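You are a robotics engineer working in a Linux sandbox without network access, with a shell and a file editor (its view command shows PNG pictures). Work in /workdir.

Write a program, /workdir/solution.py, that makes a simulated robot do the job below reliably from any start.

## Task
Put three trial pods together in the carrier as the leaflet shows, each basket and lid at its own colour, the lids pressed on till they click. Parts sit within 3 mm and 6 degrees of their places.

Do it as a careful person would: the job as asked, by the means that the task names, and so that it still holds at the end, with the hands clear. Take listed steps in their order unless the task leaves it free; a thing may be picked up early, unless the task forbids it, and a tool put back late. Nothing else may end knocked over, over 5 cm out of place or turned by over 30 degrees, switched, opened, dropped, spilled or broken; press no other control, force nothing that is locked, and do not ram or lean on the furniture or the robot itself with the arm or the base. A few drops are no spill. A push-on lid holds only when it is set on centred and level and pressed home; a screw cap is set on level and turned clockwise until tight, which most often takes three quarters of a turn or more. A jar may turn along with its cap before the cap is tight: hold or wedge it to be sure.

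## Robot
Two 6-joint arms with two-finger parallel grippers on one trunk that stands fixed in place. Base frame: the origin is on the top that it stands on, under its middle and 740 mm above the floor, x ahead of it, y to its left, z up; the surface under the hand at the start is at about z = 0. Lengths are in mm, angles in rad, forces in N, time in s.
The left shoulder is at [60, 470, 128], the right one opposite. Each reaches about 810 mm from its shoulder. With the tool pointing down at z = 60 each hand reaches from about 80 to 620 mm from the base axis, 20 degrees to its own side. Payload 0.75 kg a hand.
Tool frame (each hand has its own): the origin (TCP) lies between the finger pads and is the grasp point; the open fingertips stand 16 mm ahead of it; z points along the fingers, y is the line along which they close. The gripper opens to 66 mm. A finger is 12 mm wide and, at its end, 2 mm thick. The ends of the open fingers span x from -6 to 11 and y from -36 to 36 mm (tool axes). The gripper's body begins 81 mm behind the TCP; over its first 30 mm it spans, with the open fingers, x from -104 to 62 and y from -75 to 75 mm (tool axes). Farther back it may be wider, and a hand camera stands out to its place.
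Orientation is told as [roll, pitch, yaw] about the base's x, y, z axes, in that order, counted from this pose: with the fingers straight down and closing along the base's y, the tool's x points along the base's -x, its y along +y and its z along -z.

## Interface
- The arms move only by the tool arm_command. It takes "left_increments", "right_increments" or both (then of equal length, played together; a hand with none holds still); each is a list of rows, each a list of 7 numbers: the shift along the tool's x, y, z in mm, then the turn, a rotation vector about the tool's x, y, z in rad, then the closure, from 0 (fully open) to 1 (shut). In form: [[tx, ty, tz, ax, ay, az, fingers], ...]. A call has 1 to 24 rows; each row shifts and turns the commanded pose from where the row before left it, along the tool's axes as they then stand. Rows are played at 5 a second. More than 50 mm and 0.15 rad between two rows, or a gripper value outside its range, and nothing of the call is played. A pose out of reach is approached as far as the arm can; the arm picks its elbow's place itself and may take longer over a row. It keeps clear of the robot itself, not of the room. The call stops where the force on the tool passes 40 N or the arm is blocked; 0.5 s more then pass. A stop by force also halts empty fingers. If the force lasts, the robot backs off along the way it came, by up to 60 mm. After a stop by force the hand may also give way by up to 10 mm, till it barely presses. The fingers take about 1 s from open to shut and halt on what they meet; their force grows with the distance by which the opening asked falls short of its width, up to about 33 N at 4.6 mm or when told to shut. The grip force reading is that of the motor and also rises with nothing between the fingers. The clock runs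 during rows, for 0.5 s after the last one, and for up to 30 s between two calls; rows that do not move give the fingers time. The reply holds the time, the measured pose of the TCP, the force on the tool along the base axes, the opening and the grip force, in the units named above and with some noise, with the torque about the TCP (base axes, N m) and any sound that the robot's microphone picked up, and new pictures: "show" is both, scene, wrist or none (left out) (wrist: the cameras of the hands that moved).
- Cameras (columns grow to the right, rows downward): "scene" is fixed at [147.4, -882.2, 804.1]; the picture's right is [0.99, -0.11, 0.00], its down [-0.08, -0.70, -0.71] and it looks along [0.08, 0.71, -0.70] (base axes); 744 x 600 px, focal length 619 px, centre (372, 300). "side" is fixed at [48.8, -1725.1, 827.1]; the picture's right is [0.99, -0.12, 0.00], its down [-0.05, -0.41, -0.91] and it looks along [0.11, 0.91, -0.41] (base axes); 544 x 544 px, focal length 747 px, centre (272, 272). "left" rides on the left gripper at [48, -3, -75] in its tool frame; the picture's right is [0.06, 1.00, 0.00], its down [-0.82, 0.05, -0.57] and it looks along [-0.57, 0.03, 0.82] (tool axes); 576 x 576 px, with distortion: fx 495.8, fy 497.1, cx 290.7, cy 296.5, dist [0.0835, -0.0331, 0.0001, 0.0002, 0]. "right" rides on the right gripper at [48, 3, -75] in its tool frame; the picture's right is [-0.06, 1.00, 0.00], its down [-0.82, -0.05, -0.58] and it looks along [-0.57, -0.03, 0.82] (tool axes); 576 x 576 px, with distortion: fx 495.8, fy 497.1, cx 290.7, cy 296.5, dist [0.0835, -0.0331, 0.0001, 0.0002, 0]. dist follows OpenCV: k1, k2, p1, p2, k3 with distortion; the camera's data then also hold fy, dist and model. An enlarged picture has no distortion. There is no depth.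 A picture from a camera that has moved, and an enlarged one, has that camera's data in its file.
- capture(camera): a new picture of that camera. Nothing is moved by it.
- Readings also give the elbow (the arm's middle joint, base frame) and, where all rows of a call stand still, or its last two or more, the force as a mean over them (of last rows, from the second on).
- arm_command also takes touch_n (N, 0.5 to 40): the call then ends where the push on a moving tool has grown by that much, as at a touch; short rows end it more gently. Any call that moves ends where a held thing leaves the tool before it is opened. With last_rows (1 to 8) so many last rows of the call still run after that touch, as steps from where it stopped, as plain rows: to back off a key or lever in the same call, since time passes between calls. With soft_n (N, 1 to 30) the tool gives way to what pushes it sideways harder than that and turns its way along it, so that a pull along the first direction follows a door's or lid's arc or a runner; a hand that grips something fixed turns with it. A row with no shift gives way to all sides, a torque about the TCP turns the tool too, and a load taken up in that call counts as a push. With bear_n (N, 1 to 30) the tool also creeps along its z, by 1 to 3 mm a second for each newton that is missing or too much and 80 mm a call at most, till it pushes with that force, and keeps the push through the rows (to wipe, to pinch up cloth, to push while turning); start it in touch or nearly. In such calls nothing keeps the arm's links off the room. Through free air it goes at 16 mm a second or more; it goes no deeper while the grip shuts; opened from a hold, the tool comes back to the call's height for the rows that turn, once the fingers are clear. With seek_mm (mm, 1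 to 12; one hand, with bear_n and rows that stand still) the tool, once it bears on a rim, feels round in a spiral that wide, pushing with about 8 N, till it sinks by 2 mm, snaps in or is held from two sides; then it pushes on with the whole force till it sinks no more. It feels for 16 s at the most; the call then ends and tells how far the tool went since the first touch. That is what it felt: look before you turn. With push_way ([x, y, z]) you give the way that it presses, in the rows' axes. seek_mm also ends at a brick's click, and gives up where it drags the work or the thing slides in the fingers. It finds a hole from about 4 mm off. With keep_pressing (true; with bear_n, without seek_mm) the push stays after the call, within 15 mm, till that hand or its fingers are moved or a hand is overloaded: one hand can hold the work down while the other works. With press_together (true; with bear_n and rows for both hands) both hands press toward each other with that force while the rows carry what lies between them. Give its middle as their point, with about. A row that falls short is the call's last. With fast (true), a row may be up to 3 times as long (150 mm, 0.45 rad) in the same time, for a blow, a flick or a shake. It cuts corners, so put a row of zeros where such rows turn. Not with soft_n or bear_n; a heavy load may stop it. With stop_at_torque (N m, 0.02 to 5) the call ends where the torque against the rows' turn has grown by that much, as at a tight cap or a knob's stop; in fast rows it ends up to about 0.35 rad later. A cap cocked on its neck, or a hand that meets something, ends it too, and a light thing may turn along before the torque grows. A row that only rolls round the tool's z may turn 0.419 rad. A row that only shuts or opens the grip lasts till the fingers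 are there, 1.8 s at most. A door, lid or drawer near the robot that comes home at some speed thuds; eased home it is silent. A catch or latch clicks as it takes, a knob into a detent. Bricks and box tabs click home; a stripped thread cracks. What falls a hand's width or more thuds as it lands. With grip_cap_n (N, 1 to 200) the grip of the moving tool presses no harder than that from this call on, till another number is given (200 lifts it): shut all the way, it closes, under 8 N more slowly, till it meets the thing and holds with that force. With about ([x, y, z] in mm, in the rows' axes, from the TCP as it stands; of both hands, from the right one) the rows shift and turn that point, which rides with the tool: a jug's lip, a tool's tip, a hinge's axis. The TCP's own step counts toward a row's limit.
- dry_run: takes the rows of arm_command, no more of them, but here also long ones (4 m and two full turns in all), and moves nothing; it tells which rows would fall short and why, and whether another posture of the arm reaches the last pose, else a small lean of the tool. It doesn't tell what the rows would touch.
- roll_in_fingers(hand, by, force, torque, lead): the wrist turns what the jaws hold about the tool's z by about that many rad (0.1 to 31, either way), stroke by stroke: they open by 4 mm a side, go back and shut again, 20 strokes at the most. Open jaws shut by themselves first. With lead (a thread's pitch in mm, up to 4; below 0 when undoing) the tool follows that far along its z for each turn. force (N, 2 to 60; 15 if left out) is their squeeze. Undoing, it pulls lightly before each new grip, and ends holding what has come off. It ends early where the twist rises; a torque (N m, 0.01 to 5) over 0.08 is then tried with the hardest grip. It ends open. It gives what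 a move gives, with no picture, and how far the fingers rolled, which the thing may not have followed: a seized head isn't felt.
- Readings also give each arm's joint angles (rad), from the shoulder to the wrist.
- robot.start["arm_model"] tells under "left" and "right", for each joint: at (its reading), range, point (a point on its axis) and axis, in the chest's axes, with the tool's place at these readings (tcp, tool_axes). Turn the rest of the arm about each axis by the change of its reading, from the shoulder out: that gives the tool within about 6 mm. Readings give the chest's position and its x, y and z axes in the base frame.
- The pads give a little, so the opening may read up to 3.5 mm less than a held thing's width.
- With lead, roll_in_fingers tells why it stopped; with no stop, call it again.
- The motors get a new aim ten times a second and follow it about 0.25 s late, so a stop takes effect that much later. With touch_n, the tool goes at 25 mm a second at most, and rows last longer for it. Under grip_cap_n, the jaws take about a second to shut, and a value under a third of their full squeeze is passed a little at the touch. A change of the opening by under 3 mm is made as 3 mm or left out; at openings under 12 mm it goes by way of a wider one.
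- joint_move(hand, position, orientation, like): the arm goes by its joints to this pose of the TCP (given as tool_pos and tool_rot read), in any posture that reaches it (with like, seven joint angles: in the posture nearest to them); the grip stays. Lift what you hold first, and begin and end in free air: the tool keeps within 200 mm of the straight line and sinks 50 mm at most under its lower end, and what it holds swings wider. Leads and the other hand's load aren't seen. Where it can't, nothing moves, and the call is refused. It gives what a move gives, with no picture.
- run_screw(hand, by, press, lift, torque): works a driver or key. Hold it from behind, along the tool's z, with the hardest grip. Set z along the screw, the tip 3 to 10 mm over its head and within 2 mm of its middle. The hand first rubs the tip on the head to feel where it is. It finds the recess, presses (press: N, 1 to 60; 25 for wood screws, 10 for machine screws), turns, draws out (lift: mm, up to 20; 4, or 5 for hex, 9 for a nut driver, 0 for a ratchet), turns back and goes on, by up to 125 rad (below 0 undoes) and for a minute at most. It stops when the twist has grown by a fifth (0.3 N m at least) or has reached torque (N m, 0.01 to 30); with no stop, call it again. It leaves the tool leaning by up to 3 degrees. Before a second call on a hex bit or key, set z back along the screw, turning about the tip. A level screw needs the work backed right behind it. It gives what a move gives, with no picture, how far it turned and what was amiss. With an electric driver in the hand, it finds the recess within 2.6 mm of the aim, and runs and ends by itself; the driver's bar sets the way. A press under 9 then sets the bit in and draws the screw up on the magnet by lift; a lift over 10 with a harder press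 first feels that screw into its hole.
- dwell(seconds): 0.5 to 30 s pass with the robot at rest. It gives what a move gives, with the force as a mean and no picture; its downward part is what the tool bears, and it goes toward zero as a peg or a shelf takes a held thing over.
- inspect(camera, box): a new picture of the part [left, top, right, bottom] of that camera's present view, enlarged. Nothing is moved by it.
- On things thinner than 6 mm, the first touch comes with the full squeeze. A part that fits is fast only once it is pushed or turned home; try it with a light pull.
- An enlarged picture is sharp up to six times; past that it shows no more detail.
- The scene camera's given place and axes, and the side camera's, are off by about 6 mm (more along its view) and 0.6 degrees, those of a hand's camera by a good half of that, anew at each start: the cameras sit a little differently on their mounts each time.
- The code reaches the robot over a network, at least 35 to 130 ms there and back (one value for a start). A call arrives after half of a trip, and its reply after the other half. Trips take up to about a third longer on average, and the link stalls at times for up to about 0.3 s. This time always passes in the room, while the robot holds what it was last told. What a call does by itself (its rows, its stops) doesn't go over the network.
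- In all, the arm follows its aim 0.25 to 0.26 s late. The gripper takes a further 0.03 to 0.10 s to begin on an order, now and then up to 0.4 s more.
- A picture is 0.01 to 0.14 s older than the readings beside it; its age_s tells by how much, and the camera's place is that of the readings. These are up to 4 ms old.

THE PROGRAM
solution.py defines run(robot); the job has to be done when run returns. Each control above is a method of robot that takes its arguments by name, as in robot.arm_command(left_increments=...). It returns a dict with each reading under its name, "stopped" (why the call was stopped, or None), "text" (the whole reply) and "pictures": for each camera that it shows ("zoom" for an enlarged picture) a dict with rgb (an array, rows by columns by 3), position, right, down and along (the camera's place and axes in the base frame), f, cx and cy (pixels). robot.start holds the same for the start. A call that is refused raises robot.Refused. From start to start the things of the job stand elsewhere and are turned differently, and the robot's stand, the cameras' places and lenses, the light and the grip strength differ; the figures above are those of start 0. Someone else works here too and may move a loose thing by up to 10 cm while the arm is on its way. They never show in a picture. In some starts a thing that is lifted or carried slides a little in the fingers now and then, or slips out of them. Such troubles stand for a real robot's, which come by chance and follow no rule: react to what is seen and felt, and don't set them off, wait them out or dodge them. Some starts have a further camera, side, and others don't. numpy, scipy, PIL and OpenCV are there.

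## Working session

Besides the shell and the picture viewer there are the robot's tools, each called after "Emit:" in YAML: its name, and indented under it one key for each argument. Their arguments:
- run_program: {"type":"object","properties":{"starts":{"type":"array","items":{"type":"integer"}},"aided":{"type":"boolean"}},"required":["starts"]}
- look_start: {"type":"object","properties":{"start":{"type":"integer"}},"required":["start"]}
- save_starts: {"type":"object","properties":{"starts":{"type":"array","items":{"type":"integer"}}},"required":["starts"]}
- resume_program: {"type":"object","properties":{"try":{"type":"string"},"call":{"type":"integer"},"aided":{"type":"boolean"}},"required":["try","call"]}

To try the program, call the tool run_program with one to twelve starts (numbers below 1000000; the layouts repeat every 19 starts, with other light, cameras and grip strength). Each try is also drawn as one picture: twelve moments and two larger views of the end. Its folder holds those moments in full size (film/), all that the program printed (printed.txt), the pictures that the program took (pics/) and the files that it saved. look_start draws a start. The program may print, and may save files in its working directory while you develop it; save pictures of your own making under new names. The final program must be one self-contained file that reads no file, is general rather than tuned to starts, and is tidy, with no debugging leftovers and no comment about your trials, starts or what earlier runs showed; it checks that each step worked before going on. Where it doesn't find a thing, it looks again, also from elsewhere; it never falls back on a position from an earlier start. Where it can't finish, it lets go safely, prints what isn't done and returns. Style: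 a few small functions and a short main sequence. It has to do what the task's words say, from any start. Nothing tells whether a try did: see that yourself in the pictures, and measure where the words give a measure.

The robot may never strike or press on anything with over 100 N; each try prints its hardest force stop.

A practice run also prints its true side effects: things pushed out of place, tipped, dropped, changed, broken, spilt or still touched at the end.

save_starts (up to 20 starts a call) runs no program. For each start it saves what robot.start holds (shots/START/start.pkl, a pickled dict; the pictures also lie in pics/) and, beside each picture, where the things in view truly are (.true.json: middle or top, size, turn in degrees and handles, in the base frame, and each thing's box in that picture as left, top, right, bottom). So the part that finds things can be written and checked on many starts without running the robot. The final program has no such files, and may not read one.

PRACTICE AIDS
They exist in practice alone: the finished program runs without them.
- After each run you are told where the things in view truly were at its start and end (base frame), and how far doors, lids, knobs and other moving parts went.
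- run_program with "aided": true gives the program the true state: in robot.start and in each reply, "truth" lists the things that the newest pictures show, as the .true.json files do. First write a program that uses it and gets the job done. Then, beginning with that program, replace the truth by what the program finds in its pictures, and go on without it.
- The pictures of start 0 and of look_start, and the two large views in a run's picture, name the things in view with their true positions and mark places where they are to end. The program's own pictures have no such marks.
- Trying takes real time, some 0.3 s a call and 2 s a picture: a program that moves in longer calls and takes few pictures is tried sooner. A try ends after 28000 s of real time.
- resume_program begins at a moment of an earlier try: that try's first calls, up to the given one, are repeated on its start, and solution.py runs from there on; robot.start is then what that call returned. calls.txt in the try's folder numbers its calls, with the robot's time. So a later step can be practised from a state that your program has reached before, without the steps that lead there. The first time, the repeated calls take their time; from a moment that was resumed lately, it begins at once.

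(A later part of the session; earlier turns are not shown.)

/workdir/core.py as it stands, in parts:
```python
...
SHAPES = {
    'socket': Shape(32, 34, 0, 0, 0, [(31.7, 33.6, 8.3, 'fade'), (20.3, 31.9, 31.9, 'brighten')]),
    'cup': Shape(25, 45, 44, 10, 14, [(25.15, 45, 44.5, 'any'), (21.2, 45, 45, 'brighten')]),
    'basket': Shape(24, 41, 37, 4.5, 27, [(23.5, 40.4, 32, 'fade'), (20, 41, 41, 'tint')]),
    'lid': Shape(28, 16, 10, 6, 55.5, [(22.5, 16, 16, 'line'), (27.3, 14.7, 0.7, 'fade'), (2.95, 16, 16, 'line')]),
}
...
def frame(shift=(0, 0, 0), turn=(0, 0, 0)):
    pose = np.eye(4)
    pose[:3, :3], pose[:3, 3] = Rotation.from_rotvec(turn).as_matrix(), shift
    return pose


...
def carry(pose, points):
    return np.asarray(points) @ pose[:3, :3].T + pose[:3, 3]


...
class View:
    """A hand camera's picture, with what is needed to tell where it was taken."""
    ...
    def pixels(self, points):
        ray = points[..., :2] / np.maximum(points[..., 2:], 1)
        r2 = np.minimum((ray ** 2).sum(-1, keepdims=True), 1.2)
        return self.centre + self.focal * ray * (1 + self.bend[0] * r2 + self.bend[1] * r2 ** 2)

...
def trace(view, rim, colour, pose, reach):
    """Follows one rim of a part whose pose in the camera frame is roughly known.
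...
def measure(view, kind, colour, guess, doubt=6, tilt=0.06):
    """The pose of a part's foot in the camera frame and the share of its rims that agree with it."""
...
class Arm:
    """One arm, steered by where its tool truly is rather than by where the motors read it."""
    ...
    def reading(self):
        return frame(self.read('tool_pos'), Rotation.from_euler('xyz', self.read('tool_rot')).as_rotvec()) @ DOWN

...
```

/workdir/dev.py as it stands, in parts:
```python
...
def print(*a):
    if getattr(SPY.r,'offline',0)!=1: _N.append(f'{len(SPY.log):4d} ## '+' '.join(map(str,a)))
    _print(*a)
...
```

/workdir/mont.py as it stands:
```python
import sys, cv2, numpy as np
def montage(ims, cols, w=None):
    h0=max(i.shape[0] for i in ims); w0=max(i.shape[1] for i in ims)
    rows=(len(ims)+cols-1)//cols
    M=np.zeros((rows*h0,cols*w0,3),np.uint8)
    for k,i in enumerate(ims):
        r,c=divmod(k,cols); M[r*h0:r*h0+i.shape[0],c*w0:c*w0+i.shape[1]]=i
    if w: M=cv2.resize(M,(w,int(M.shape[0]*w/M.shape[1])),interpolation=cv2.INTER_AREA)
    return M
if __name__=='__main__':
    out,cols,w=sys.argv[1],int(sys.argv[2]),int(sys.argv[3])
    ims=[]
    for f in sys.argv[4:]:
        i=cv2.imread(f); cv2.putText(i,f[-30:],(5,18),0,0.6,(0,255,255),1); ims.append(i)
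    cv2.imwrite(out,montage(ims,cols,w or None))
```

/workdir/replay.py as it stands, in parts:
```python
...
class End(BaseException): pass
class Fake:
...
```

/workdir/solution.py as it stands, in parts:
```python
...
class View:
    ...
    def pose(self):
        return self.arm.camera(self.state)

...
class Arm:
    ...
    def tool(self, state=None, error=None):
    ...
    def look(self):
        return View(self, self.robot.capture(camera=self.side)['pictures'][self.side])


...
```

View /workdir/start0/pics/000_scene.png

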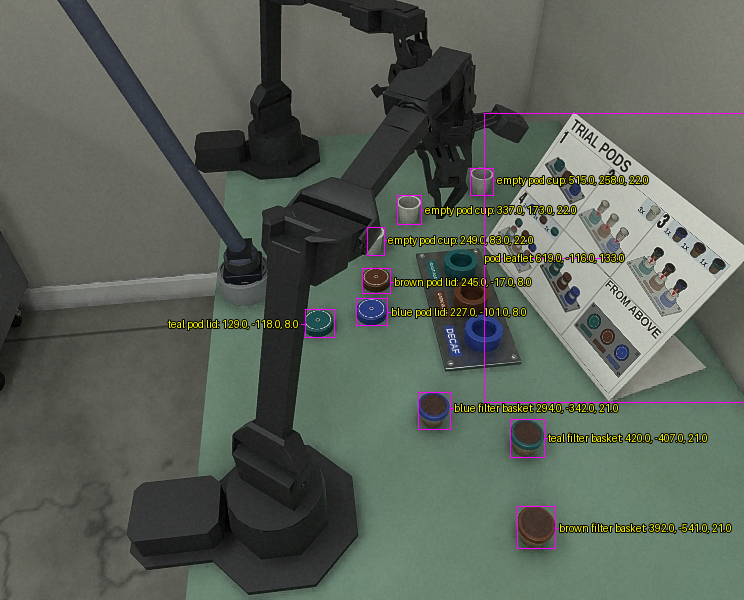

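```bash
cd /workdir && ls tmp runs pics | head -100; sed -n 1,40p runs/016_start0/notes.txt | cut -c1-260; cat shots/0/pics/*scene*.true.json | head -c 2500
```

```text
pics:

runs:
002_start8
003_start8
004_start1
004_start13
004_start7
005_start0
005_start4
006_start11
006_start5
007_start0
007_start12
008_start12
008_start14
008_start15
008_start17
008_start18
008_start4
009_start0
010_start0
011_start0
012_start0
013_start0
014_start0
015_start0
016_start0

tmp:
a.png
b.png
ba_in.pkl
ba_out.pkl
c.png
recs.pkl
  42 survey [('blue basket', [290.0, -341.0]), ('empty cup', [331.0, 174.0]), ('blue lid', [221.0, -101.0]), ('empty cup', [243.0, 83.0]), ('empty cup', [507.0, 259.0]), ('teal basket', [414.0, -405.0]), ('brown lid', [239.0, -17.0]), ('teal lid', [124.0, -117
  45 plan empty cup [242.6  83.2] -> [ 403.6 -189. ] right lean 0.35 turns [0. 0.] cost 1.0 dry 2
  49   look blue socket 90 (([ 403.7, -188.6]), (-2.0), ([1.4, 0.5]), (0.88))
  54   look empty cup 70 (([242.6,  83.5]), (0.3), ([ 0.6, -0.5]), (0.88))
  57   look empty cup 30 (([242.6,  83.5]), (0.1), ([ 0.5, -0.5]), (0.86))
  62    approach 5 0.3 [ 0.2 -0.6 -0.2] False
  63   grip 46.4
  68   held [ 3.6  0.8 -0.9] [ 0.6 -1.9 -0. ] 0.78
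  74    approach 6 -0.2 [0.1 0.5 0. ] False
  75   held [ 0.2  0.  -0.1] [ 0.  -0.1  0. ] 0.82
  81    approach 6 8.7 [1.  1.1 0. ] True
  86   look empty cup 70 None
  87 ## the empty cup does not stand where it was put; trying again
  91 plan empty cup [331.  173.8] -> [180  80] left lean 0.0 turns [0. 0.] cost 0.0 dry 2
  95   look empty cup 70 (([331. , 173.8]), (-0.9), ([0.3, 0.1]), (1.0))
  97   look empty cup 30 (([331.1, 174. ]), (-0.9), ([0.3, 0.1]), (1.0))
 100    approach 3 0.4 [-0.8  0.3  0. ] False
 101   grip 47.7
 104   held [ 5.1 -0.9 -4. ] [-1.6 -3.1 -0. ] 0.96
 109    approach 5 -0.0 [-0.3  0.   0. ] False
 110   held [ 0.1 -0.2  0. ] [-0.3 -0.1 -0. ] 0.95
 115    approach 5 -0.7 [-0.7  0.3  0. ] False
 119   look empty cup 70 None
 120 ## the empty cup does not stand where it was put; trying again
 122 plan empty cup [507.5 259.1] -> [180  80] left lean 0.0 turns [0. 0.] cost 0.0 dry 2
 127   look empty cup 70 (([508. , 258.8]), (-1.4), ([ 0.3, -0.1]), (1.0))
 129   look empty cup 30 (([507.9, 258.6]), (-1.2), ([ 0.3, -0.1]), (0.98))
 133    approach 4 -0.1 [ 0.3 -0.3  0. ] False
 134   grip 47.5
 140   held [ 3.7 -0.1 -3.1] [-0.5 -2.7 -0. ] 0.96
 150    approach 10 0.6 [-1.  -0.9  0. ] True
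 151   held [1.6 0.5 0.4] [ 0.8 -2.2  0. ] 0.93
 152    approach 1 7.7 [-0.9 -0.8  0. ] True
 157   look empty cup 70 None
 158 ## the empty cup does not stand where it was put; trying again
 160   search left (1.4, 400, 280, 0.0) []
 162   search left (1.05, 400, 280, 0.0) []
 165   search left (1.1, 200, 260, -0.35) []
 167   search left (1.55, 200, 260, -0.35) [('empty cup', ([184.3,  72.2]))]
 172 plan empty cup [184.3  72.2] -> [ 403.6 -189.9] right lean 0.2 turns [0. 0.] cost 0.6 dry 2
{"time_s": 0.0, "things": [{"name": "empty pod cup", "centre": [249.0, 83.0, 22.0], "size": [50.0, 50.0, 45.0], "yaw": -6.0, "tilt": 0, "foot_top_z": [0.0, 45.0], "box": [367, 227, 384, 255]}, {"name": "teal filter basket", "centre": [420.0, -407.0, 21.0], "size": [48.0, 48.0, 41.0], "yaw": 126.0, "tilt": 0, "foot_top_z": [0.0, 41.0], "box": [510, 419, 544, 457]}, {"name": "empty pod cup", "centre": [337.0, 173.0, 22.0], "size": [50.0, 50.0, 45.0], "yaw": -41.0, "tilt": 0, "foot_top_z": [0.0, 45.0], "box": [397, 195, 421, 224]}, {"name": "brown filter basket", "centre": [392.0, -541.0, 21.0], "size": [48.0, 48.0, 41.0], "yaw": -172.0, "tilt": 0, "foot_top_z": [0.0, 41.0], "box": [517, 506, 555, 548]}, {"name": "empty pod cup", "centre": [515.0, 258.0, 22.0], "size": [50.0, 50.0, 45.0], "yaw": 177.0, "tilt": 0, "foot_top_z": [0.0, 45.0], "box": [470, 168, 493, 195]}, {"name": "blue filter basket", "centre": [294.0, -342.0, 21.0], "size": [48.0, 48.0, 41.0], "yaw": 45.0, "tilt": 0, "foot_top_z": [0.0, 41.0], "box": [418, 392, 450, 429]}, {"name": "teal pod lid", "centre": [129.0, -118.0, 8.0], "size": [56.0, 56.0, 16.0], "yaw": 9.0, "tilt": 0, "foot_top_z": [0.0, 16.0], "box": [305, 309, 334, 337]}, {"name": "brown pod lid", "centre": [245.0, -17.0, 8.0], "size": [56.0, 56.0, 16.0], "yaw":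 9.0, "tilt": 0, "foot_top_z": [0.0, 16.0], "box": [362, 268, 390, 293]}, {"name": "blue pod lid", "centre": [227.0, -101.0, 8.0], "size": [56.0, 56.0, 16.0], "yaw": 156.0, "tilt": 0, "foot_top_z": [0.0, 16.0], "box": [356, 298, 387, 325]}, {"name": "pod leaflet", "centre": [619.0, -116.0, 133.0], "size": [420.0, 193.0, 265.0], "yaw": -76.0, "tilt": 0, "foot_top_z": [0.0, 265.0], "box": [484, 113, 744, 402]}]}
```

```bash
cd /workdir && cat > t9.py <<'E'
import sys
from replay import *
import core as C
run=sys.argv[1]; want=list(map(int,sys.argv[2:]))
f=Fake(run); ims=[]
for i in want:
    n,k,r=f.log[i-1]
    p=list(r['pictures'].values())[0]; im=cv2.imread(p['file']); ims.append(im)
    print(i,k,[(t['name'][-9:],t['centre'],t['tilt']) for t in r.get('truth',[]) if np.hypot(*(t['centre'][:2]-np.array(p['position'])[:2]))<130], r[k['camera']+'_tool_pos'],r[k['camera']+'_tool_rot'],r[k['camera']+'_gripper_width'])
cv2.imwrite('tmp/a.png',montage(ims,min(3,len(ims)),576*min(3,len(ims))))
E
python t9.py runs/016_start0 57 68 75 97 104 110
```

```text
Traceback (most recent call last):
  File "/workdir/t9.py", line 9, in <module>
    print(i,k,[(t['name'][-9:],t['centre'],t['tilt']) for t in r.get('truth',[]) if np.hypot(*(t['centre'][:2]-np.array(p['position'])[:2]))<130], r[k['camera']+'_tool_pos'],r[k['camera']+'_tool_rot'],r[k['camera']+'_gripper_width'])
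                                                                                                                                                   ~^^^^^^^^^^^^^^^^^^^^^^^^^
KeyError: 'right_tool_pos'
```

```bash
cd /workdir && sed -i "s/, r\[k\['camera'\]+'_tool_pos'\].*$/)/" t9.py && python t9.py runs/016_start0 57 68 75 97 104 110
```

```text
57 {'camera': 'right'} [('y pod cup', [249.0, 83.0, 22.0], 0), ('n pod lid', [245.0, -17.0, 8.0], 0), ('e pod lid', [227.0, -101.0, 8.0], 0)]
68 {'camera': 'right'} [('y pod cup', [405.0, -191.0, 127.0], 1), ('er basket', [294.0, -342.0, 21.0], 0)]
75 {'camera': 'right'} [('y pod cup', [406.0, -192.0, 69.0], 1), ('er basket', [294.0, -342.0, 21.0], 0)]
97 {'camera': 'left'} [('y pod cup', [337.0, 173.0, 22.0], 0)]
104 {'camera': 'left'} [('y pod cup', [187.0, 80.0, 129.0], 1)]
110 {'camera': 'left'} [('y pod cup', [184.0, 82.0, 32.0], 3)]
```

View /workdir/tmp/a.png

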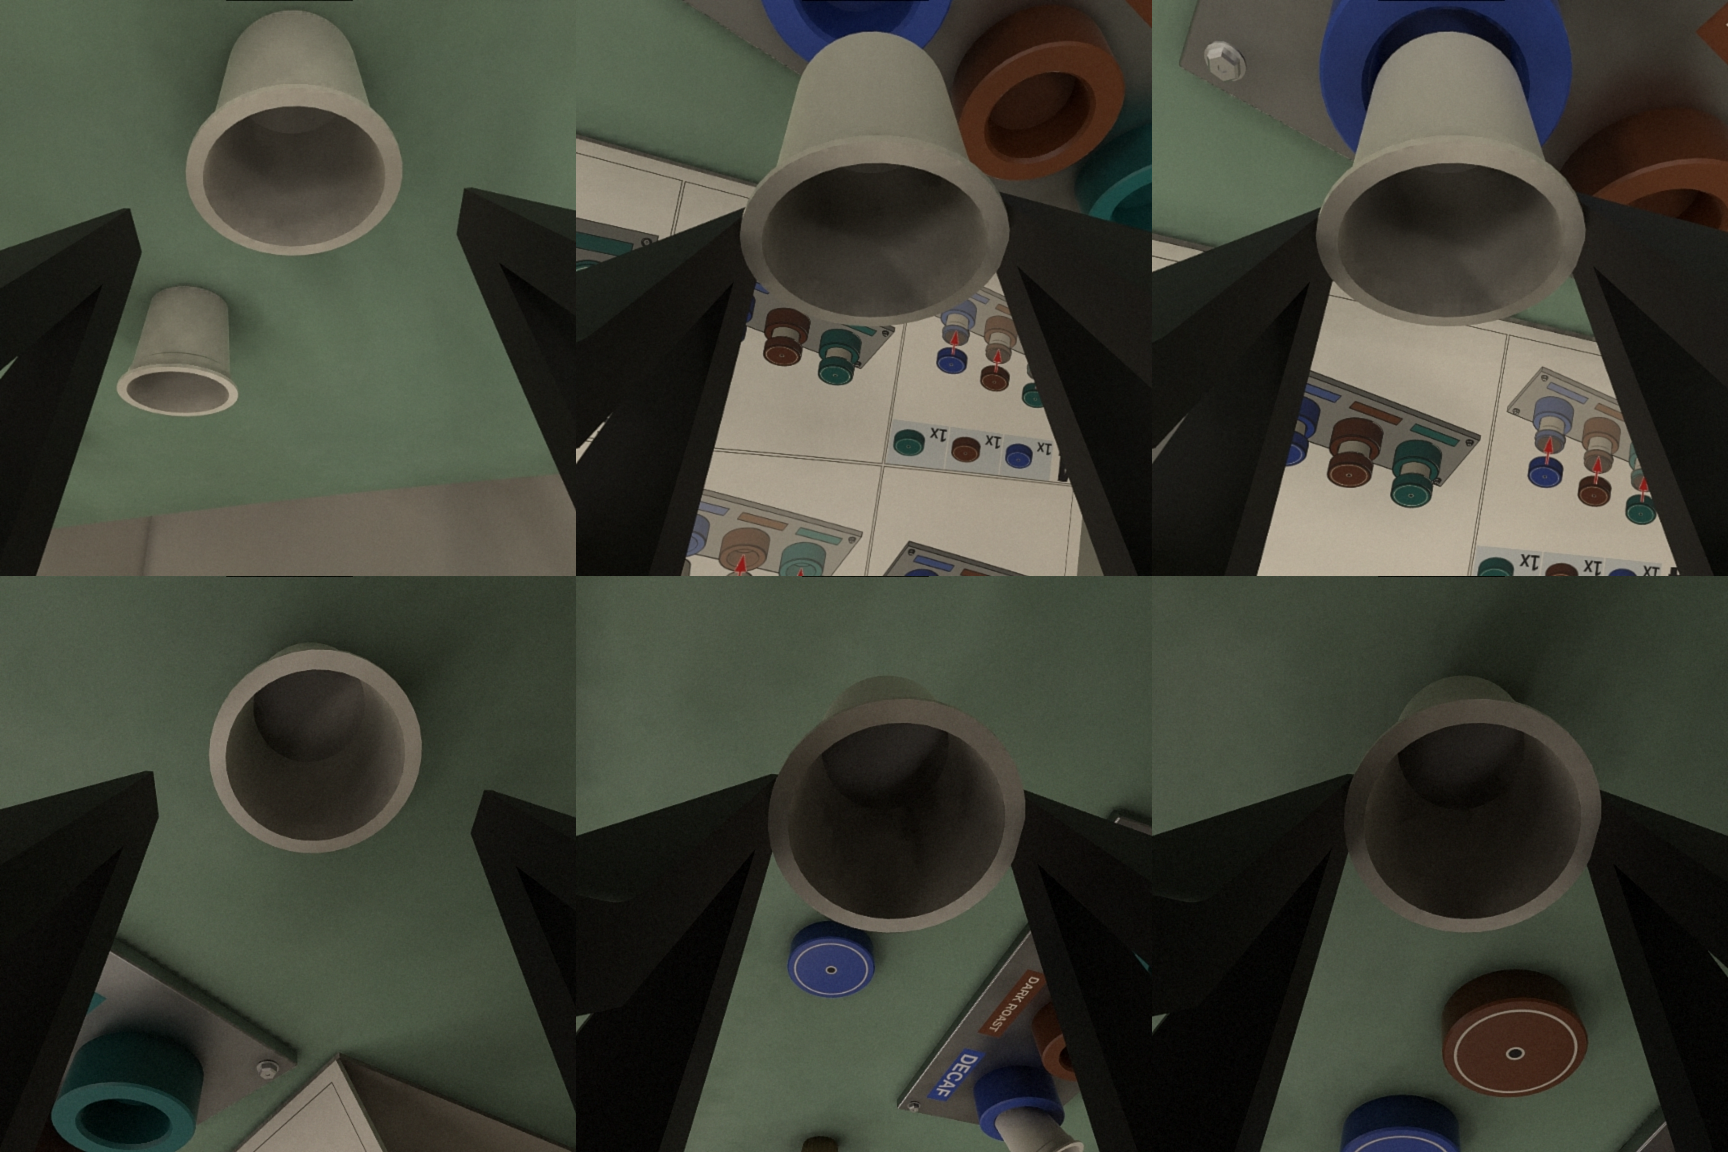

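```bash
cd /workdir && cat > t10.py <<'E'
import sys,time,pickle
from replay import *
import importlib.util
import solution as S
run=sys.argv[1]; last=int(sys.argv[2])
f=Fake(run); recs=[]
old=S.in_hand
def hook(arm,part,expected):
    i=f.i; view=arm.look(); f.i=i
    camera=S.inv(arm.tool())@view.pose()
    recs.append(dict(i=i+1,view=view,guess=S.inv(camera)@expected,camera=camera,kind=part.kind,colour=part.colour,tool=arm.tool()))
    if i>last: raise End()
    return old(arm,part,expected)
S.in_hand=hook
t=time.time()
try: S.run(f)
except End as e: print(e)
print(time.time()-t)
import matplotlib
E
cat >> t10.py <<'E'
E
python -c "import matplotlib; print(matplotlib.__version__)"; sed -i '/^import matplotlib/d' t10.py; cat >> t10.py <<'E'
for r in recs:
    v=r['view']; v.arm.robot=None
    for k in('start',):pass
pickle.dump([{**r,'view':{k:x for k,x in r['view'].__dict__.items() if k!='arm'}} for r in recs],open('tmp/held.pkl','wb'))
E
python t10.py runs/016_start0 135 | cut -c1-200 | tail -30
```

```text
  45 plan empty cup [242.6  83.2] -> [ 403.6 -189. ] right lean 0.35 turns [0. 0.] cost 1.0 dry 2
  49   look blue socket 90 (([ 403.7, -188.6]), (-2.0), ([1.4, 0.5]), (0.88))
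  54   look empty cup 70 (([242.6,  83.5]), (0.3), ([ 0.6, -0.5]), (0.88))
  57   look empty cup 30 (([242.6,  83.5]), (0.1), ([ 0.5, -0.5]), (0.86))
  62    approach 5 0.3 [ 0.2 -0.6 -0.2] False
  63   grip 46.4
  68   held [ 3.6  0.8 -0.9] [ 0.6 -1.9 -0. ] 0.78
  74    approach 6 -0.2 [0.1 0.5 0. ] False
  75   held [ 0.2  0.  -0.1] [ 0.  -0.1  0. ] 0.82
  81    approach 6 8.7 [1.  1.1 0. ] True
  86   look empty cup 70 None
the empty cup does not stand where it was put; trying again
  91 plan empty cup [331.  173.8] -> [180  80] left lean 0.0 turns [0. 0.] cost 0.0 dry 2
  95   look empty cup 70 (([331. , 173.8]), (-0.9), ([0.3, 0.1]), (1.0))
  97   look empty cup 30 (([331.1, 174. ]), (-0.9), ([0.3, 0.1]), (1.0))
 100    approach 3 0.4 [-0.8  0.3  0. ] False
 101   grip 47.7
 104   held [ 5.1 -0.9 -4. ] [-1.6 -3.1 -0. ] 0.96
 109    approach 5 -0.0 [-0.3  0.   0. ] False
 110   held [ 0.1 -0.2  0. ] [-0.3 -0.1 -0. ] 0.95
 115    approach 5 -0.7 [-0.7  0.3  0. ] False
 119   look empty cup 70 None
the empty cup does not stand where it was put; trying again
 122 plan empty cup [507.5 259.1] -> [180  80] left lean 0.0 turns [0. 0.] cost 0.0 dry 2
 127   look empty cup 70 (([508. , 258.8]), (-1.4), ([ 0.3, -0.1]), (1.0))
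 129   look empty cup 30 (([507.9, 258.6]), (-1.2), ([ 0.3, -0.1]), (0.98))
 133    approach 4 -0.1 [ 0.3 -0.3  0. ] False
 134   grip 47.5

12.77612853050232Traceback (most recent call last):
  File "<string>", line 1, in <module>
    import matplotlib; print(matplotlib.__version__)
    ^^^^^^^^^^^^^^^^^
ModuleNotFoundError: No module named 'matplotlib'
```

```bash
cd /workdir && cat > t11.py <<'E'
import pickle
from replay import *
import core as C
recs=pickle.load(open('tmp/held.pkl','rb'))
ims=[]
for r in recs:
    v=C.View.__new__(C.View); v.__dict__.update(r['view'])
    if r['i'] in (75,110): continue
    pose,q=C.measure(v,r['kind'],r['colour'],r['guess'])
    im=cv2.resize(v.rgb.astype(np.uint8)[...,::-1].copy(),None,fx=1,fy=1)
    im=np.clip(im.astype(np.float32)*1.8,0,255).astype(np.uint8)
    big=cv2.resize(im,None,fx=2.5,fy=2.5,interpolation=cv2.INTER_CUBIC)
    a=np.linspace(0,6.283,60,endpoint=False); d=np.c_[np.cos(a),np.sin(a),0*a]
    for M,col in ((r['guess'],(0,255,255)),(pose,(0,0,255))):
        for rad,z in ((25.15,45),(21.2,45),(18.5,0)):
            P=d*rad; P[:,2]=z
            for u in v.pixels(C.carry(M,P)): cv2.circle(big,tuple((((u+.5)*2.5-.5)*16).astype(int)),20,col,-1,cv2.LINE_AA,4)
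    ims.append(big[0:950,350:1200])
    # radial deviation of the inner rim, in the plane of the expected pose
    for rim in C.SHAPES['cup'].rims:
        P,F,N,n=C.trace(v,rim,None,pose,5)
        ray=cv2.undistortPoints(F[:,None].astype(np.float64),np.array([[v.focal[0],0,v.centre[0]],[0,v.focal[1],v.centre[1]],[0,0,1]]),np.array(v.bend,float))[:,0]
        ray=np.c_[ray,np.ones(len(ray))]; G=np.linalg.inv(r['guess']); o=G[:3,3]; dd=ray@G[:3,:3].T
        Q=o+dd*((45-o[2])/dd[:,2])[:,None]
        th=np.arctan2(Q[:,1],Q[:,0]); rr=np.hypot(Q[:,0],Q[:,1])
        A=np.c_[np.ones_like(th),np.cos(th),np.sin(th),np.cos(2*th),np.sin(2*th),np.cos(3*th),np.cos(4*th)]
        w=np.ones(len(th))
        for _ in range(5):
            c=np.linalg.lstsq(A*w[:,None],rr*w,rcond=None)[0]; w=1/np.sqrt(1+((A@c-rr)/0.2)**2)
        print(r['i'],rim[0],len(th),c,np.median(abs(A@c-rr)).round(2), v.opening)
cv2.imwrite('tmp/a.png',np.hstack(ims))
E
python t11.py
```

```text
68 25.15 37 [25.66  0.84  0.54  0.39  0.08 -0.09  0.14] 0.09 46.4
68 21.2 49 [21.26  1.23  0.46  0.44  0.14  0.02  0.01] 0.02 46.4
104 25.15 44 [24.16  0.63 -0.32  0.55 -0.07  0.03 -0.07] 0.03 46.7
104 21.2 52 [20.44  0.64 -0.2   0.44 -0.1  -0.02 -0.01] 0.01 46.7
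140 25.15 46 [24.46  0.07 -0.11  0.37  0.05  0.02 -0.01] 0.03 47.5
140 21.2 52 [20.65  0.08 -0.05  0.38 -0.01 -0.04 -0.02] 0.02 47.5
```

View /workdir/tmp/a.png

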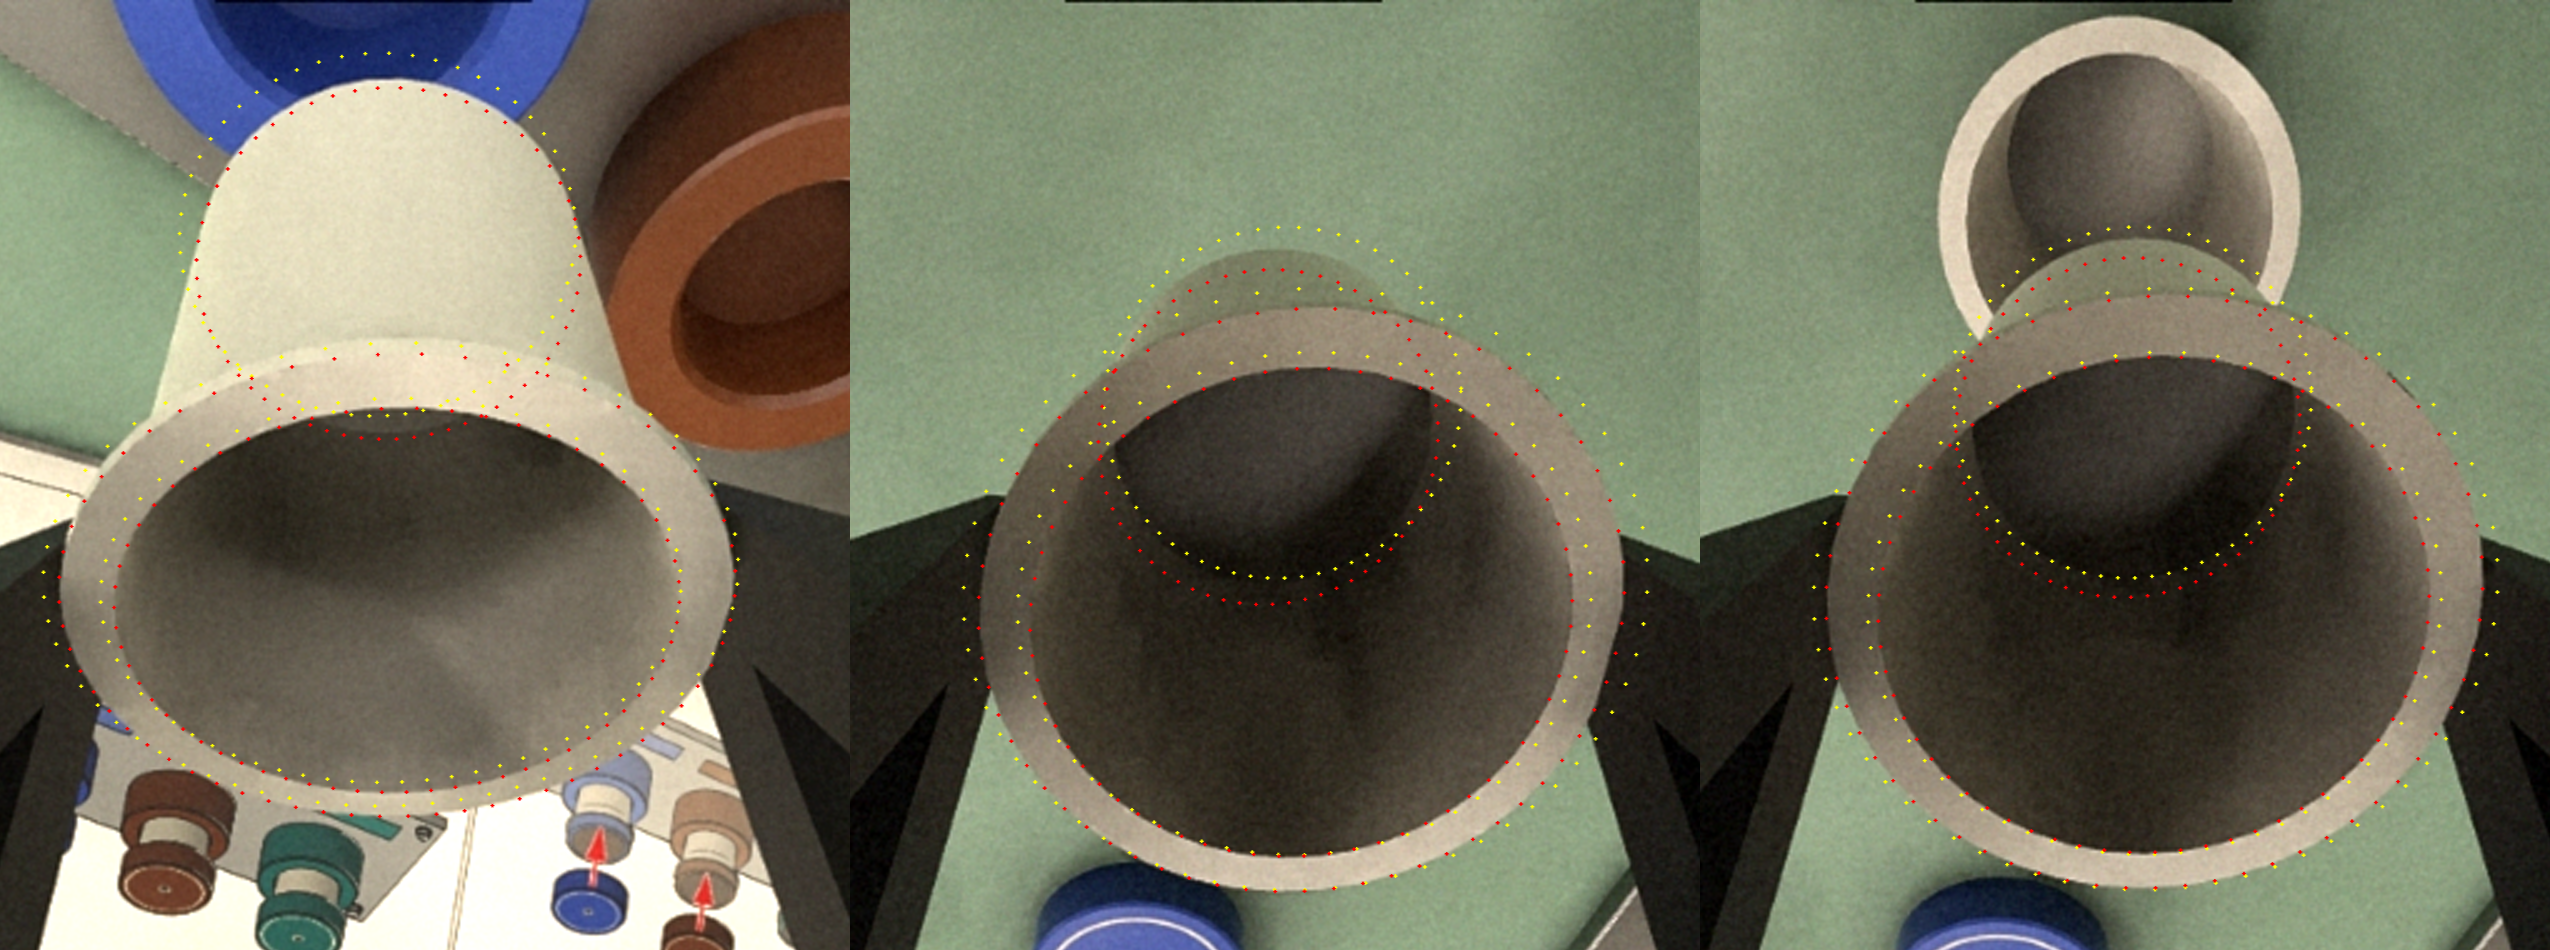

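```bash
cd /workdir && cat > t12.py <<'E'
import sys
from replay import *
import core as C
f=Fake(sys.argv[1]); a,b=int(sys.argv[2]),int(sys.argv[3])
arms={s:C.Arm(f,s) for s in('left','right')}; aim={s:arms[s].reading() for s in arms}
np.set_printoptions(precision=1, suppress=True, linewidth=220)
for i,(n,k,r) in enumerate(f.log,1):
    if n!='arm_command' or isinstance(r,str): continue
    for s in arms:
        if s+'_increments' in k:
            old=aim[s]; p0=arms[s].reading()
            for row in k[s+'_increments']: aim[s]=aim[s]@C.frame(row[:3],row[3:6])
            arms[s].reply=r; p=arms[s].reading()
            if a<=i<=b: print(i,s[0],len(k[s+'_increments']),'cmd',(aim[s]-old)[:3,3],'got',(p-p0)[:3,3],'pos',p[:3,3],'lag',(p-aim[s])[:3,3],np.degrees(C.Rotation.from_matrix(p[:3,:3]@aim[s][:3,:3].T).as_rotvec()),'F',np.array(r[s+'_ft_force']),r[s+'_gripper_width'],r['stopped'] or '',r.get('heard') or '')
E
python t12.py runs/016_start0 46 120
```

```text
46 r 9 cmd [ 53.8 150.9 -58.6] got [ 52.  149.3 -55.6] pos [ 364.8 -321.1  201.7] lag [-0.8 -2.6 -0.9] [ 0.5 -0.  -0.2] F [-1.2 -0.2  0.9] 65.9  
47 r 8 cmd [ 43.8 130.7 -47.9] got [ 41.8 130.5 -47.3] pos [ 406.6 -190.6  154.4] lag [-2.8 -2.8 -0.4] [-0.1  0.4 -0.3] F [-2.5 -3.9 -0.8] 65.9  
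48 r 5 cmd [-23.9 -20.9 -50.3] got [-21.8 -17.1 -55.5] pos [ 384.8 -207.7   98.9] lag [-0.7  1.  -5.6] [-0.1  0.5  0.2] F [3.6 4.3 0.5] 65.9  
50 r 5 cmd [-0.3 -0.1 31.6] got [-2.3 -2.8 27.6] pos [ 382.5 -210.5  126.5] lag [-2.7 -1.8 -9.6] [-0.4  0.9 -0. ] F [ 1.3  0.8 -4. ] 65.9  
51 r 9 cmd [-74.1 161.8  15.4] got [-74.1 160.1  26.4] pos [308.4 -50.4 152.9] lag [-2.7 -3.4  1.5] [-0.  -0.1  0. ] F [-2.6 -4.7 -0.9] 65.9  
52 r 8 cmd [-61.3 136.6   2.1] got [-59.2 137.5   1.1] pos [249.2  87.1 154. ] lag [-0.6 -2.5  0.5] [-0.2 -0.2 -0.2] F [-2.3 -7.6 -2.4] 65.9  
53 r 5 cmd [ -9.4 -24.6 -34. ] got [ -8.  -21.9 -45.2] pos [241.2  65.2 108.8] lag [  0.8   0.2 -10.7] [-1.3  0.3 -0. ] F [ 2.7  7.9 -0.5] 65.9  
55 r 4 cmd [  2.   12.1 -25.5] got [ 2.5 11.2 -9.2] pos [243.7  76.4  99.6] lag [ 1.4 -0.8  5.6] [ 0.  -0.5 -0.1] F [-0.1  0.6  1.6] 65.9  
56 r 4 cmd [ -1.    0.6 -16.5] got [ -1.4   0.3 -16.1] pos [242.3  76.7  83.5] lag [ 0.9 -1.1  6. ] [ 0.2 -0.5 -0.3] F [-0.1  1.1  2.1] 65.9  
58 r 5 cmd [  1.9   5.6 -15.7] got [ -0.6   3.1 -21.4] pos [241.7  79.8  62.1] lag [-1.6 -3.6  0.3] [-0.4 -0.1  0.1] F [-1.5 -5.6  0. ] 65.9  
59 r 4 cmd [2.2 2.8 1.3] got [2.8 4.7 3.1] pos [244.5  84.5  65.2] lag [-1.  -1.6  2.1] [-0.2 -0.3  0.1] F [-0.6 -3.9  0.6] 65.9  
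60 r 4 cmd [ 0.8  1.2 -5.7] got [ 0.2  1.2 -4.3] pos [244.7  85.7  60.9] lag [-1.6 -1.6  3.5] [-0.  -0.3  0.1] F [-2.2 -2.8  1.2] 65.9  
61 r 4 cmd [ 0.7  0.6 -3.3] got [ 1.   0.4 -5.3] pos [245.7  86.1  55.6] lag [-1.3 -1.8  1.5] [-0.1 -0.3  0. ] F [-1.5 -5.   0.7] 65.9  
62 r 4 cmd [ 0.1  0.7 -0.7] got [ 0.3  0.2 -0.6] pos [246.   86.3  55. ] lag [-1.1 -2.3  1.7] [-0.1 -0.3 -0.1] F [-0.5 -5.2  0.8] 65.9  
63 r 3 cmd [0. 0. 0.] got [ 0.8  1.4 -0.5] pos [246.8  87.7  54.5] lag [-0.3 -0.9  1.2] [ 0.  -0.6  0.2] F [0.3 0.5 0.8] 46.4  
64 r 7 cmd [  0.1  -0.7 100.8] got [ 0.5 -1.6 84.6] pos [247.3  86.1 139.1] lag [  0.1  -1.8 -15. ] [-1.7  0.   0.1] F [ 0.2 -0.4 -2.5] 46.4  
65 r 4 cmd [-1.  -0.5 16.3] got [ 0.7  0.2 18. ] pos [248.   86.3 157.1] lag [  1.8  -1.  -13.3] [-1.7  0.1 -0.2] F [2.2 5.9 0.2] 46.4  
66 r 9 cmd [  87.9 -150.    -5.3] got [  87.4 -148.     2.3] pos [335.4 -61.7 159.4] lag [ 1.2  0.9 -5.7] [-0.6  0.4  0. ] F [4.1 5.3 1. ] 46.4  
67 r 8 cmd [  72.8 -127.    -4.9] got [  70.2 -127.7   -4. ] pos [ 405.6 -189.4  155.4] lag [-1.4  0.3 -4.8] [-0.3  0.6 -0.2] F [4.6 4.2 0.4] 46.4  
69 r 6 cmd [  1.3  -0.4 -31.7] got [  1.8   0.1 -20.2] pos [ 407.4 -189.3  135.2] lag [-0.9  0.7  6.7] [ 0.6 -0.2 -0.2] F [0.8 0.4 1.6] 46.4  
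70 r 5 cmd [ -0.3  -0.6 -20.6] got [  0.   -1.5 -20.6] pos [ 407.4 -190.8  114.6] lag [-0.6 -0.1  6.7] [ 0.8 -0.5 -0.2] F [-0.6  0.6  2.4] 46.4  
71 r 4 cmd [-0.3  0.6 -9.3] got [  0.1  -0.1 -11.4] pos [ 407.5 -190.9  103.2] lag [-0.1 -0.9  4.6] [ 0.6 -0.4 -0.3] F [ 0.3 -0.6  1.4] 46.4  
72 r 4 cmd [-0.4  0.8 -3. ] got [-0.1  0.3 -1.2] pos [ 407.4 -190.6  102. ] lag [ 0.1 -1.4  6.4] [ 0.6 -0.4 -0.3] F [1.2 0.8 1.8] 46.4  
73 r 4 cmd [-0.3  0.6 -3. ] got [ 0.2  1.1 -3.3] pos [ 407.6 -189.5   98.7] lag [ 0.6 -0.9  6.1] [ 0.7 -0.5 -0.4] F [0.1 0.5 1.8] 46.4  
74 r 4 cmd [-0.4 -0.1 -1. ] got [-0.5  0.4 -1.2] pos [ 407.1 -189.1   97.5] lag [ 0.5 -0.4  5.9] [ 0.7 -0.5 -0.5] F [0.3 0.4 1.9] 46.4  
76 r 5 cmd [ -0.2  -0.5 -14.7] got [ -0.6   0.5 -13.1] pos [ 406.5 -188.6   84.4] lag [0.2 0.6 7.5] [ 0.6 -0.4 -0. ] F [0.6 0.2 3.9] 46.4  
77 r 4 cmd [ 0.2 -0.7 -7.5] got [ 3.   2.2 -2.3] pos [ 409.5 -186.4   82.1] lag [ 3.   3.5 12.7] [ 1.2 -1.2  0.2] F [3.4 2.4 7.5] 46.4  
78 r 4 cmd [-1.9 -2.1  0. ] got [ 0.2 -0.5 -0.7] pos [ 409.7 -186.9   81.4] lag [ 5.   5.1 12. ] [ 1.7 -1.7 -0.2] F [4.5 3.1 8.3] 46.4  
79 r 4 cmd [-2.  -1.7  0. ] got [-2.6 -2.3 -0.5] pos [ 407.1 -189.2   80.9] lag [ 4.4  4.5 11.5] [ 1.4 -1.4 -0.1] F [3.6 3.  8.5] 45.0  
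80 r 4 cmd [-0.3 -0.3 -5.6] got [ 1.   1.2 -1.4] pos [ 408.1 -188.    79.5] lag [ 5.7  6.  15.6] [ 1.9 -1.9  0. ] F [ 3.   3.3 11.1] 45.0  
81 r 4 cmd [-0.9 -1.   0. ] got [-0.3 -0.3  0. ] pos [ 407.8 -188.3   79.5] lag [ 6.2  6.6 15.6] [ 2.1 -2.2  0.3] F [ 3.2  2.9 11.6] 45.0  
82 r 3 cmd [0. 0. 0.] got [1.3 0.6 1. ] pos [ 409.1 -187.7   80.5] lag [ 7.5  7.2 16.6] [ 2.3 -2.6  0.3] F [0.6 1.  1.1] 65.9  
83 r 5 cmd [ 1.6  1.4 34.9] got [-11.   -9.8   8.8] pos [ 398.1 -197.5   89.3] lag [-5.1 -4.  -9.5] [ 1.3 -1.5  0.3] F [ 0.8  0.4 -3.7] 65.9  
84 r 4 cmd [11.8 10.1 25.7] got [10.6  9.4 26.9] pos [ 408.7 -188.1  116.2] lag [-6.3 -4.7 -8.3] [ 1.6 -1.4  0.4] F [-0.2 -0.1 -3.4] 65.9  
85 r 5 cmd [-18.7 -14.9  19.3] got [-15.  -12.2  22.7] pos [ 393.7 -200.3  138.9] lag [-2.6 -2.  -4.9] [ 1.8 -2.3  0.5] F [ 3.9  3.9 -0.1] 65.9  
87 r 3 cmd [0. 0. 0.] got [-0.2 -0.1 -0.1] pos [ 393.5 -200.4  138.8] lag [-2.8 -2.1 -5. ] [ 1.8 -2.3  0.5] F [ 4.5  3.7 -0.3] 65.9  
88 r 9 cmd [ -39.2 -145.7   73.7] got [ -42.2 -148.2   68.4] pos [ 351.3 -348.6  207.2] lag [ -5.8  -4.6 -10.3] [ 2.4 -2.1  0.4] F [ 3.4  1.2 -0.6] 65.9  
89 r 8 cmd [ -32.8 -122.2   62.2] got [ -35.9 -125.2   52.3] pos [ 315.4 -473.8  259.5] lag [ -8.9  -7.6 -20.2] [ 3.1 -1.6  0.2] F [ 0.7 -0.1 -2.3] 65.9  
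92 l 9 cmd [  11.6 -163.9  -62.7] got [   5.7 -162.2  -62.5] pos [326.8 309.6 200. ] lag [-5.   2.3 -0.4] [-0.2  0.4  0.1] F [-4.1  2.3 -1.1] 65.9  
93 l 8 cmd [  12.9 -140.9  -48.5] got [  15.5 -141.   -47.6] pos [342.3 168.6 152.4] lag [-2.4  2.2  0.5] [0.2 0.3 0.2] F [-2.4  2.8 -0.4] 65.9  
94 l 5 cmd [ -3.2  -0.6 -30.3] got [  0.8  -4.7 -26.4] pos [343.1 163.9 126. ] lag [ 1.6 -1.9  4.5] [-0.4 -0.6  0. ] F [ 0.2 -0.3  1.6] 65.9  
96 l 5 cmd [ -4.5   3.4 -44. ] got [ -4.    2.9 -43.7] pos [339.1 166.8  82.3] lag [ 2.1 -2.4  4.7] [-0.5 -0.6 -0.1] F [ 0.1 -1.   2.2] 65.9  
98 l 5 cmd [ -0.2   0.2 -16.9] got [ -1.1   0.5 -16.7] pos [338.  167.3  65.6] lag [ 1.2 -2.1  5. ] [-0.5 -0.6 -0.1] F [-0.4 -1.   1.5] 65.9  
99 l 4 cmd [ 0.6 -0.4 -7.8] got [ 0.3 -0.5 -7.6] pos [338.3 166.8  58. ] lag [ 1.  -2.3  5.1] [-0.5 -0.6 -0.1] F [ 0.3 -1.1  1.7] 65.9  
100 l 4 cmd [ 0.4 -0.1 -3.6] got [-0.1  0.1 -6.2] pos [338.2 166.9  51.8] lag [ 0.4 -2.1  2.5] [-0.1 -0.3 -0. ] F [0.5 0.  1.6] 65.9  
101 l 3 cmd [0. 0. 0.] got [-0.1  0.1 -0.1] pos [338.1 167.   51.7] lag [ 0.3 -2.   2.4] [-0.1 -0.3 -0. ] F [ 0.2 -0.4  4.2] 47.7  
102 l 7 cmd [ 1.5 -0.6 99.8] got [-1.   2.3 89.1] pos [337.1 169.3 140.8] lag [-2.1  0.9 -8.2] [1.  0.5 0. ] F [ 0.  0. -3.] 46.7  
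103 l 9 cmd [-152.7  -98.2   11.2] got [-151.5  -96.    19.7] pos [185.6  73.3 160.5] lag [-1.   3.1  0.3] [-0.  -0.4  0. ] F [-1.3  4.4 -2.1] 46.7  
105 l 8 cmd [ -2.   -0.4 -53.5] got [ -0.1  -2.4 -49.3] pos [185.5  70.9 111.2] lag [1.  1.1 4.4] [-0.5 -0.6  0.2] F [-0.1  0.1  2.4] 46.7  
106 l 6 cmd [ -2.    1.2 -26.3] got [ -1.   -0.3 -25.2] pos [184.5  70.6  86. ] lag [ 2.  -0.4  5.5] [-0.2 -0.6  0.1] F [ 0.8 -0.3  2.8] 46.7  
107 l 5 cmd [ -1.2   1.1 -12.4] got [ -1.8   0.7 -13. ] pos [182.7  71.3  73. ] lag [ 1.3 -0.9  4.9] [-0.5 -0.6  0.3] F [-0.6 -0.2  1.5] 46.7  
108 l 4 cmd [ 0.1  0.6 -5.3] got [-0.3  0.1 -5.1] pos [182.4  71.4  67.9] lag [ 1.  -1.3  5.1] [-0.6 -0.5 -0.1] F [ 0.3 -0.5  1.6] 46.7  
109 l 4 cmd [ 0.3  0.5 -3. ] got [ 0.2  0.6 -4.6] pos [182.6  72.   63.3] lag [ 0.8 -1.2  3.5] [-0.3 -0.4 -0.3] F [-1.   0.9  1.2] 46.7  
111 l 4 cmd [ 0.1 -0.  -3.8] got [ 1.1 -0.1 -3.2] pos [183.7  71.9  60.1] lag [ 1.8 -1.3  4.2] [-0.4 -0.5 -0.2] F [ 0.7 -1.1  1.8] 46.7  
112 l 4 cmd [-0.7 -0.  -3. ] got [-0.2  0.5 -2.8] pos [183.5  72.4  57.3] lag [ 2.2 -0.8  4.4] [-0.4 -0.4 -0.1] F [-0.2 -0.7  1.9] 46.7  
113 l 4 cmd [-0.5 -0.4 -0. ] got [-0.1  0.1 -0.6] pos [183.4  72.5  56.7] lag [ 2.6 -0.3  3.8] [-0.3 -0.4  0.1] F [-0.4  0.7  1.6] 46.7  
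114 l 4 cmd [-0.5 -0.5  0. ] got [-0.1  0.1 -0.7] pos [183.3  72.6  56. ] lag [3.  0.3 3.1] [-0.2 -0.4  0.3] F [-2.1  1.2  0.4] 46.7  
115 l 4 cmd [-0.4 -0.5  0. ] got [-1.3 -0.5 -0.4] pos [182.   72.1  55.6] lag [2.1 0.3 2.6] [-0.1 -0.4  0. ] F [-0.3  3.4  0.3] 46.7  
116 l 3 cmd [0. 0. 0.] got [-0.1 -0.1 -0.1] pos [181.9  72.   55.5] lag [2.  0.2 2.5] [-0.1 -0.6  0.1] F [-0.3  2.2  0.8] 65.8  
117 l 5 cmd [ 0.4 -0.1 35. ] got [-1.2  2.7 23.2] pos [180.7  74.7  78.7] lag [ 0.4  3.  -9.3] [ 1.4 -0.1 -0.1] F [-0.4 -0.6 -2.4] 65.8  
118 l 5 cmd [ 3.7 -3.3 43.2] got [ 1.9 -4.7 43.4] pos [182.6  70.  122.1] lag [-1.4  1.6 -9.1] [ 1.5 -0.2 -0.2] F [-0.4  0.5 -2.1] 65.8  
120 l 3 cmd [0. 0. 0.] got [ 0.1 -0.2  0.5] pos [182.7  69.8 122.6] lag [-1.3  1.4 -8.6] [ 1.4 -0.2 -0.2] F [ 0.2 -0.1 -2.3] 65.8  
```

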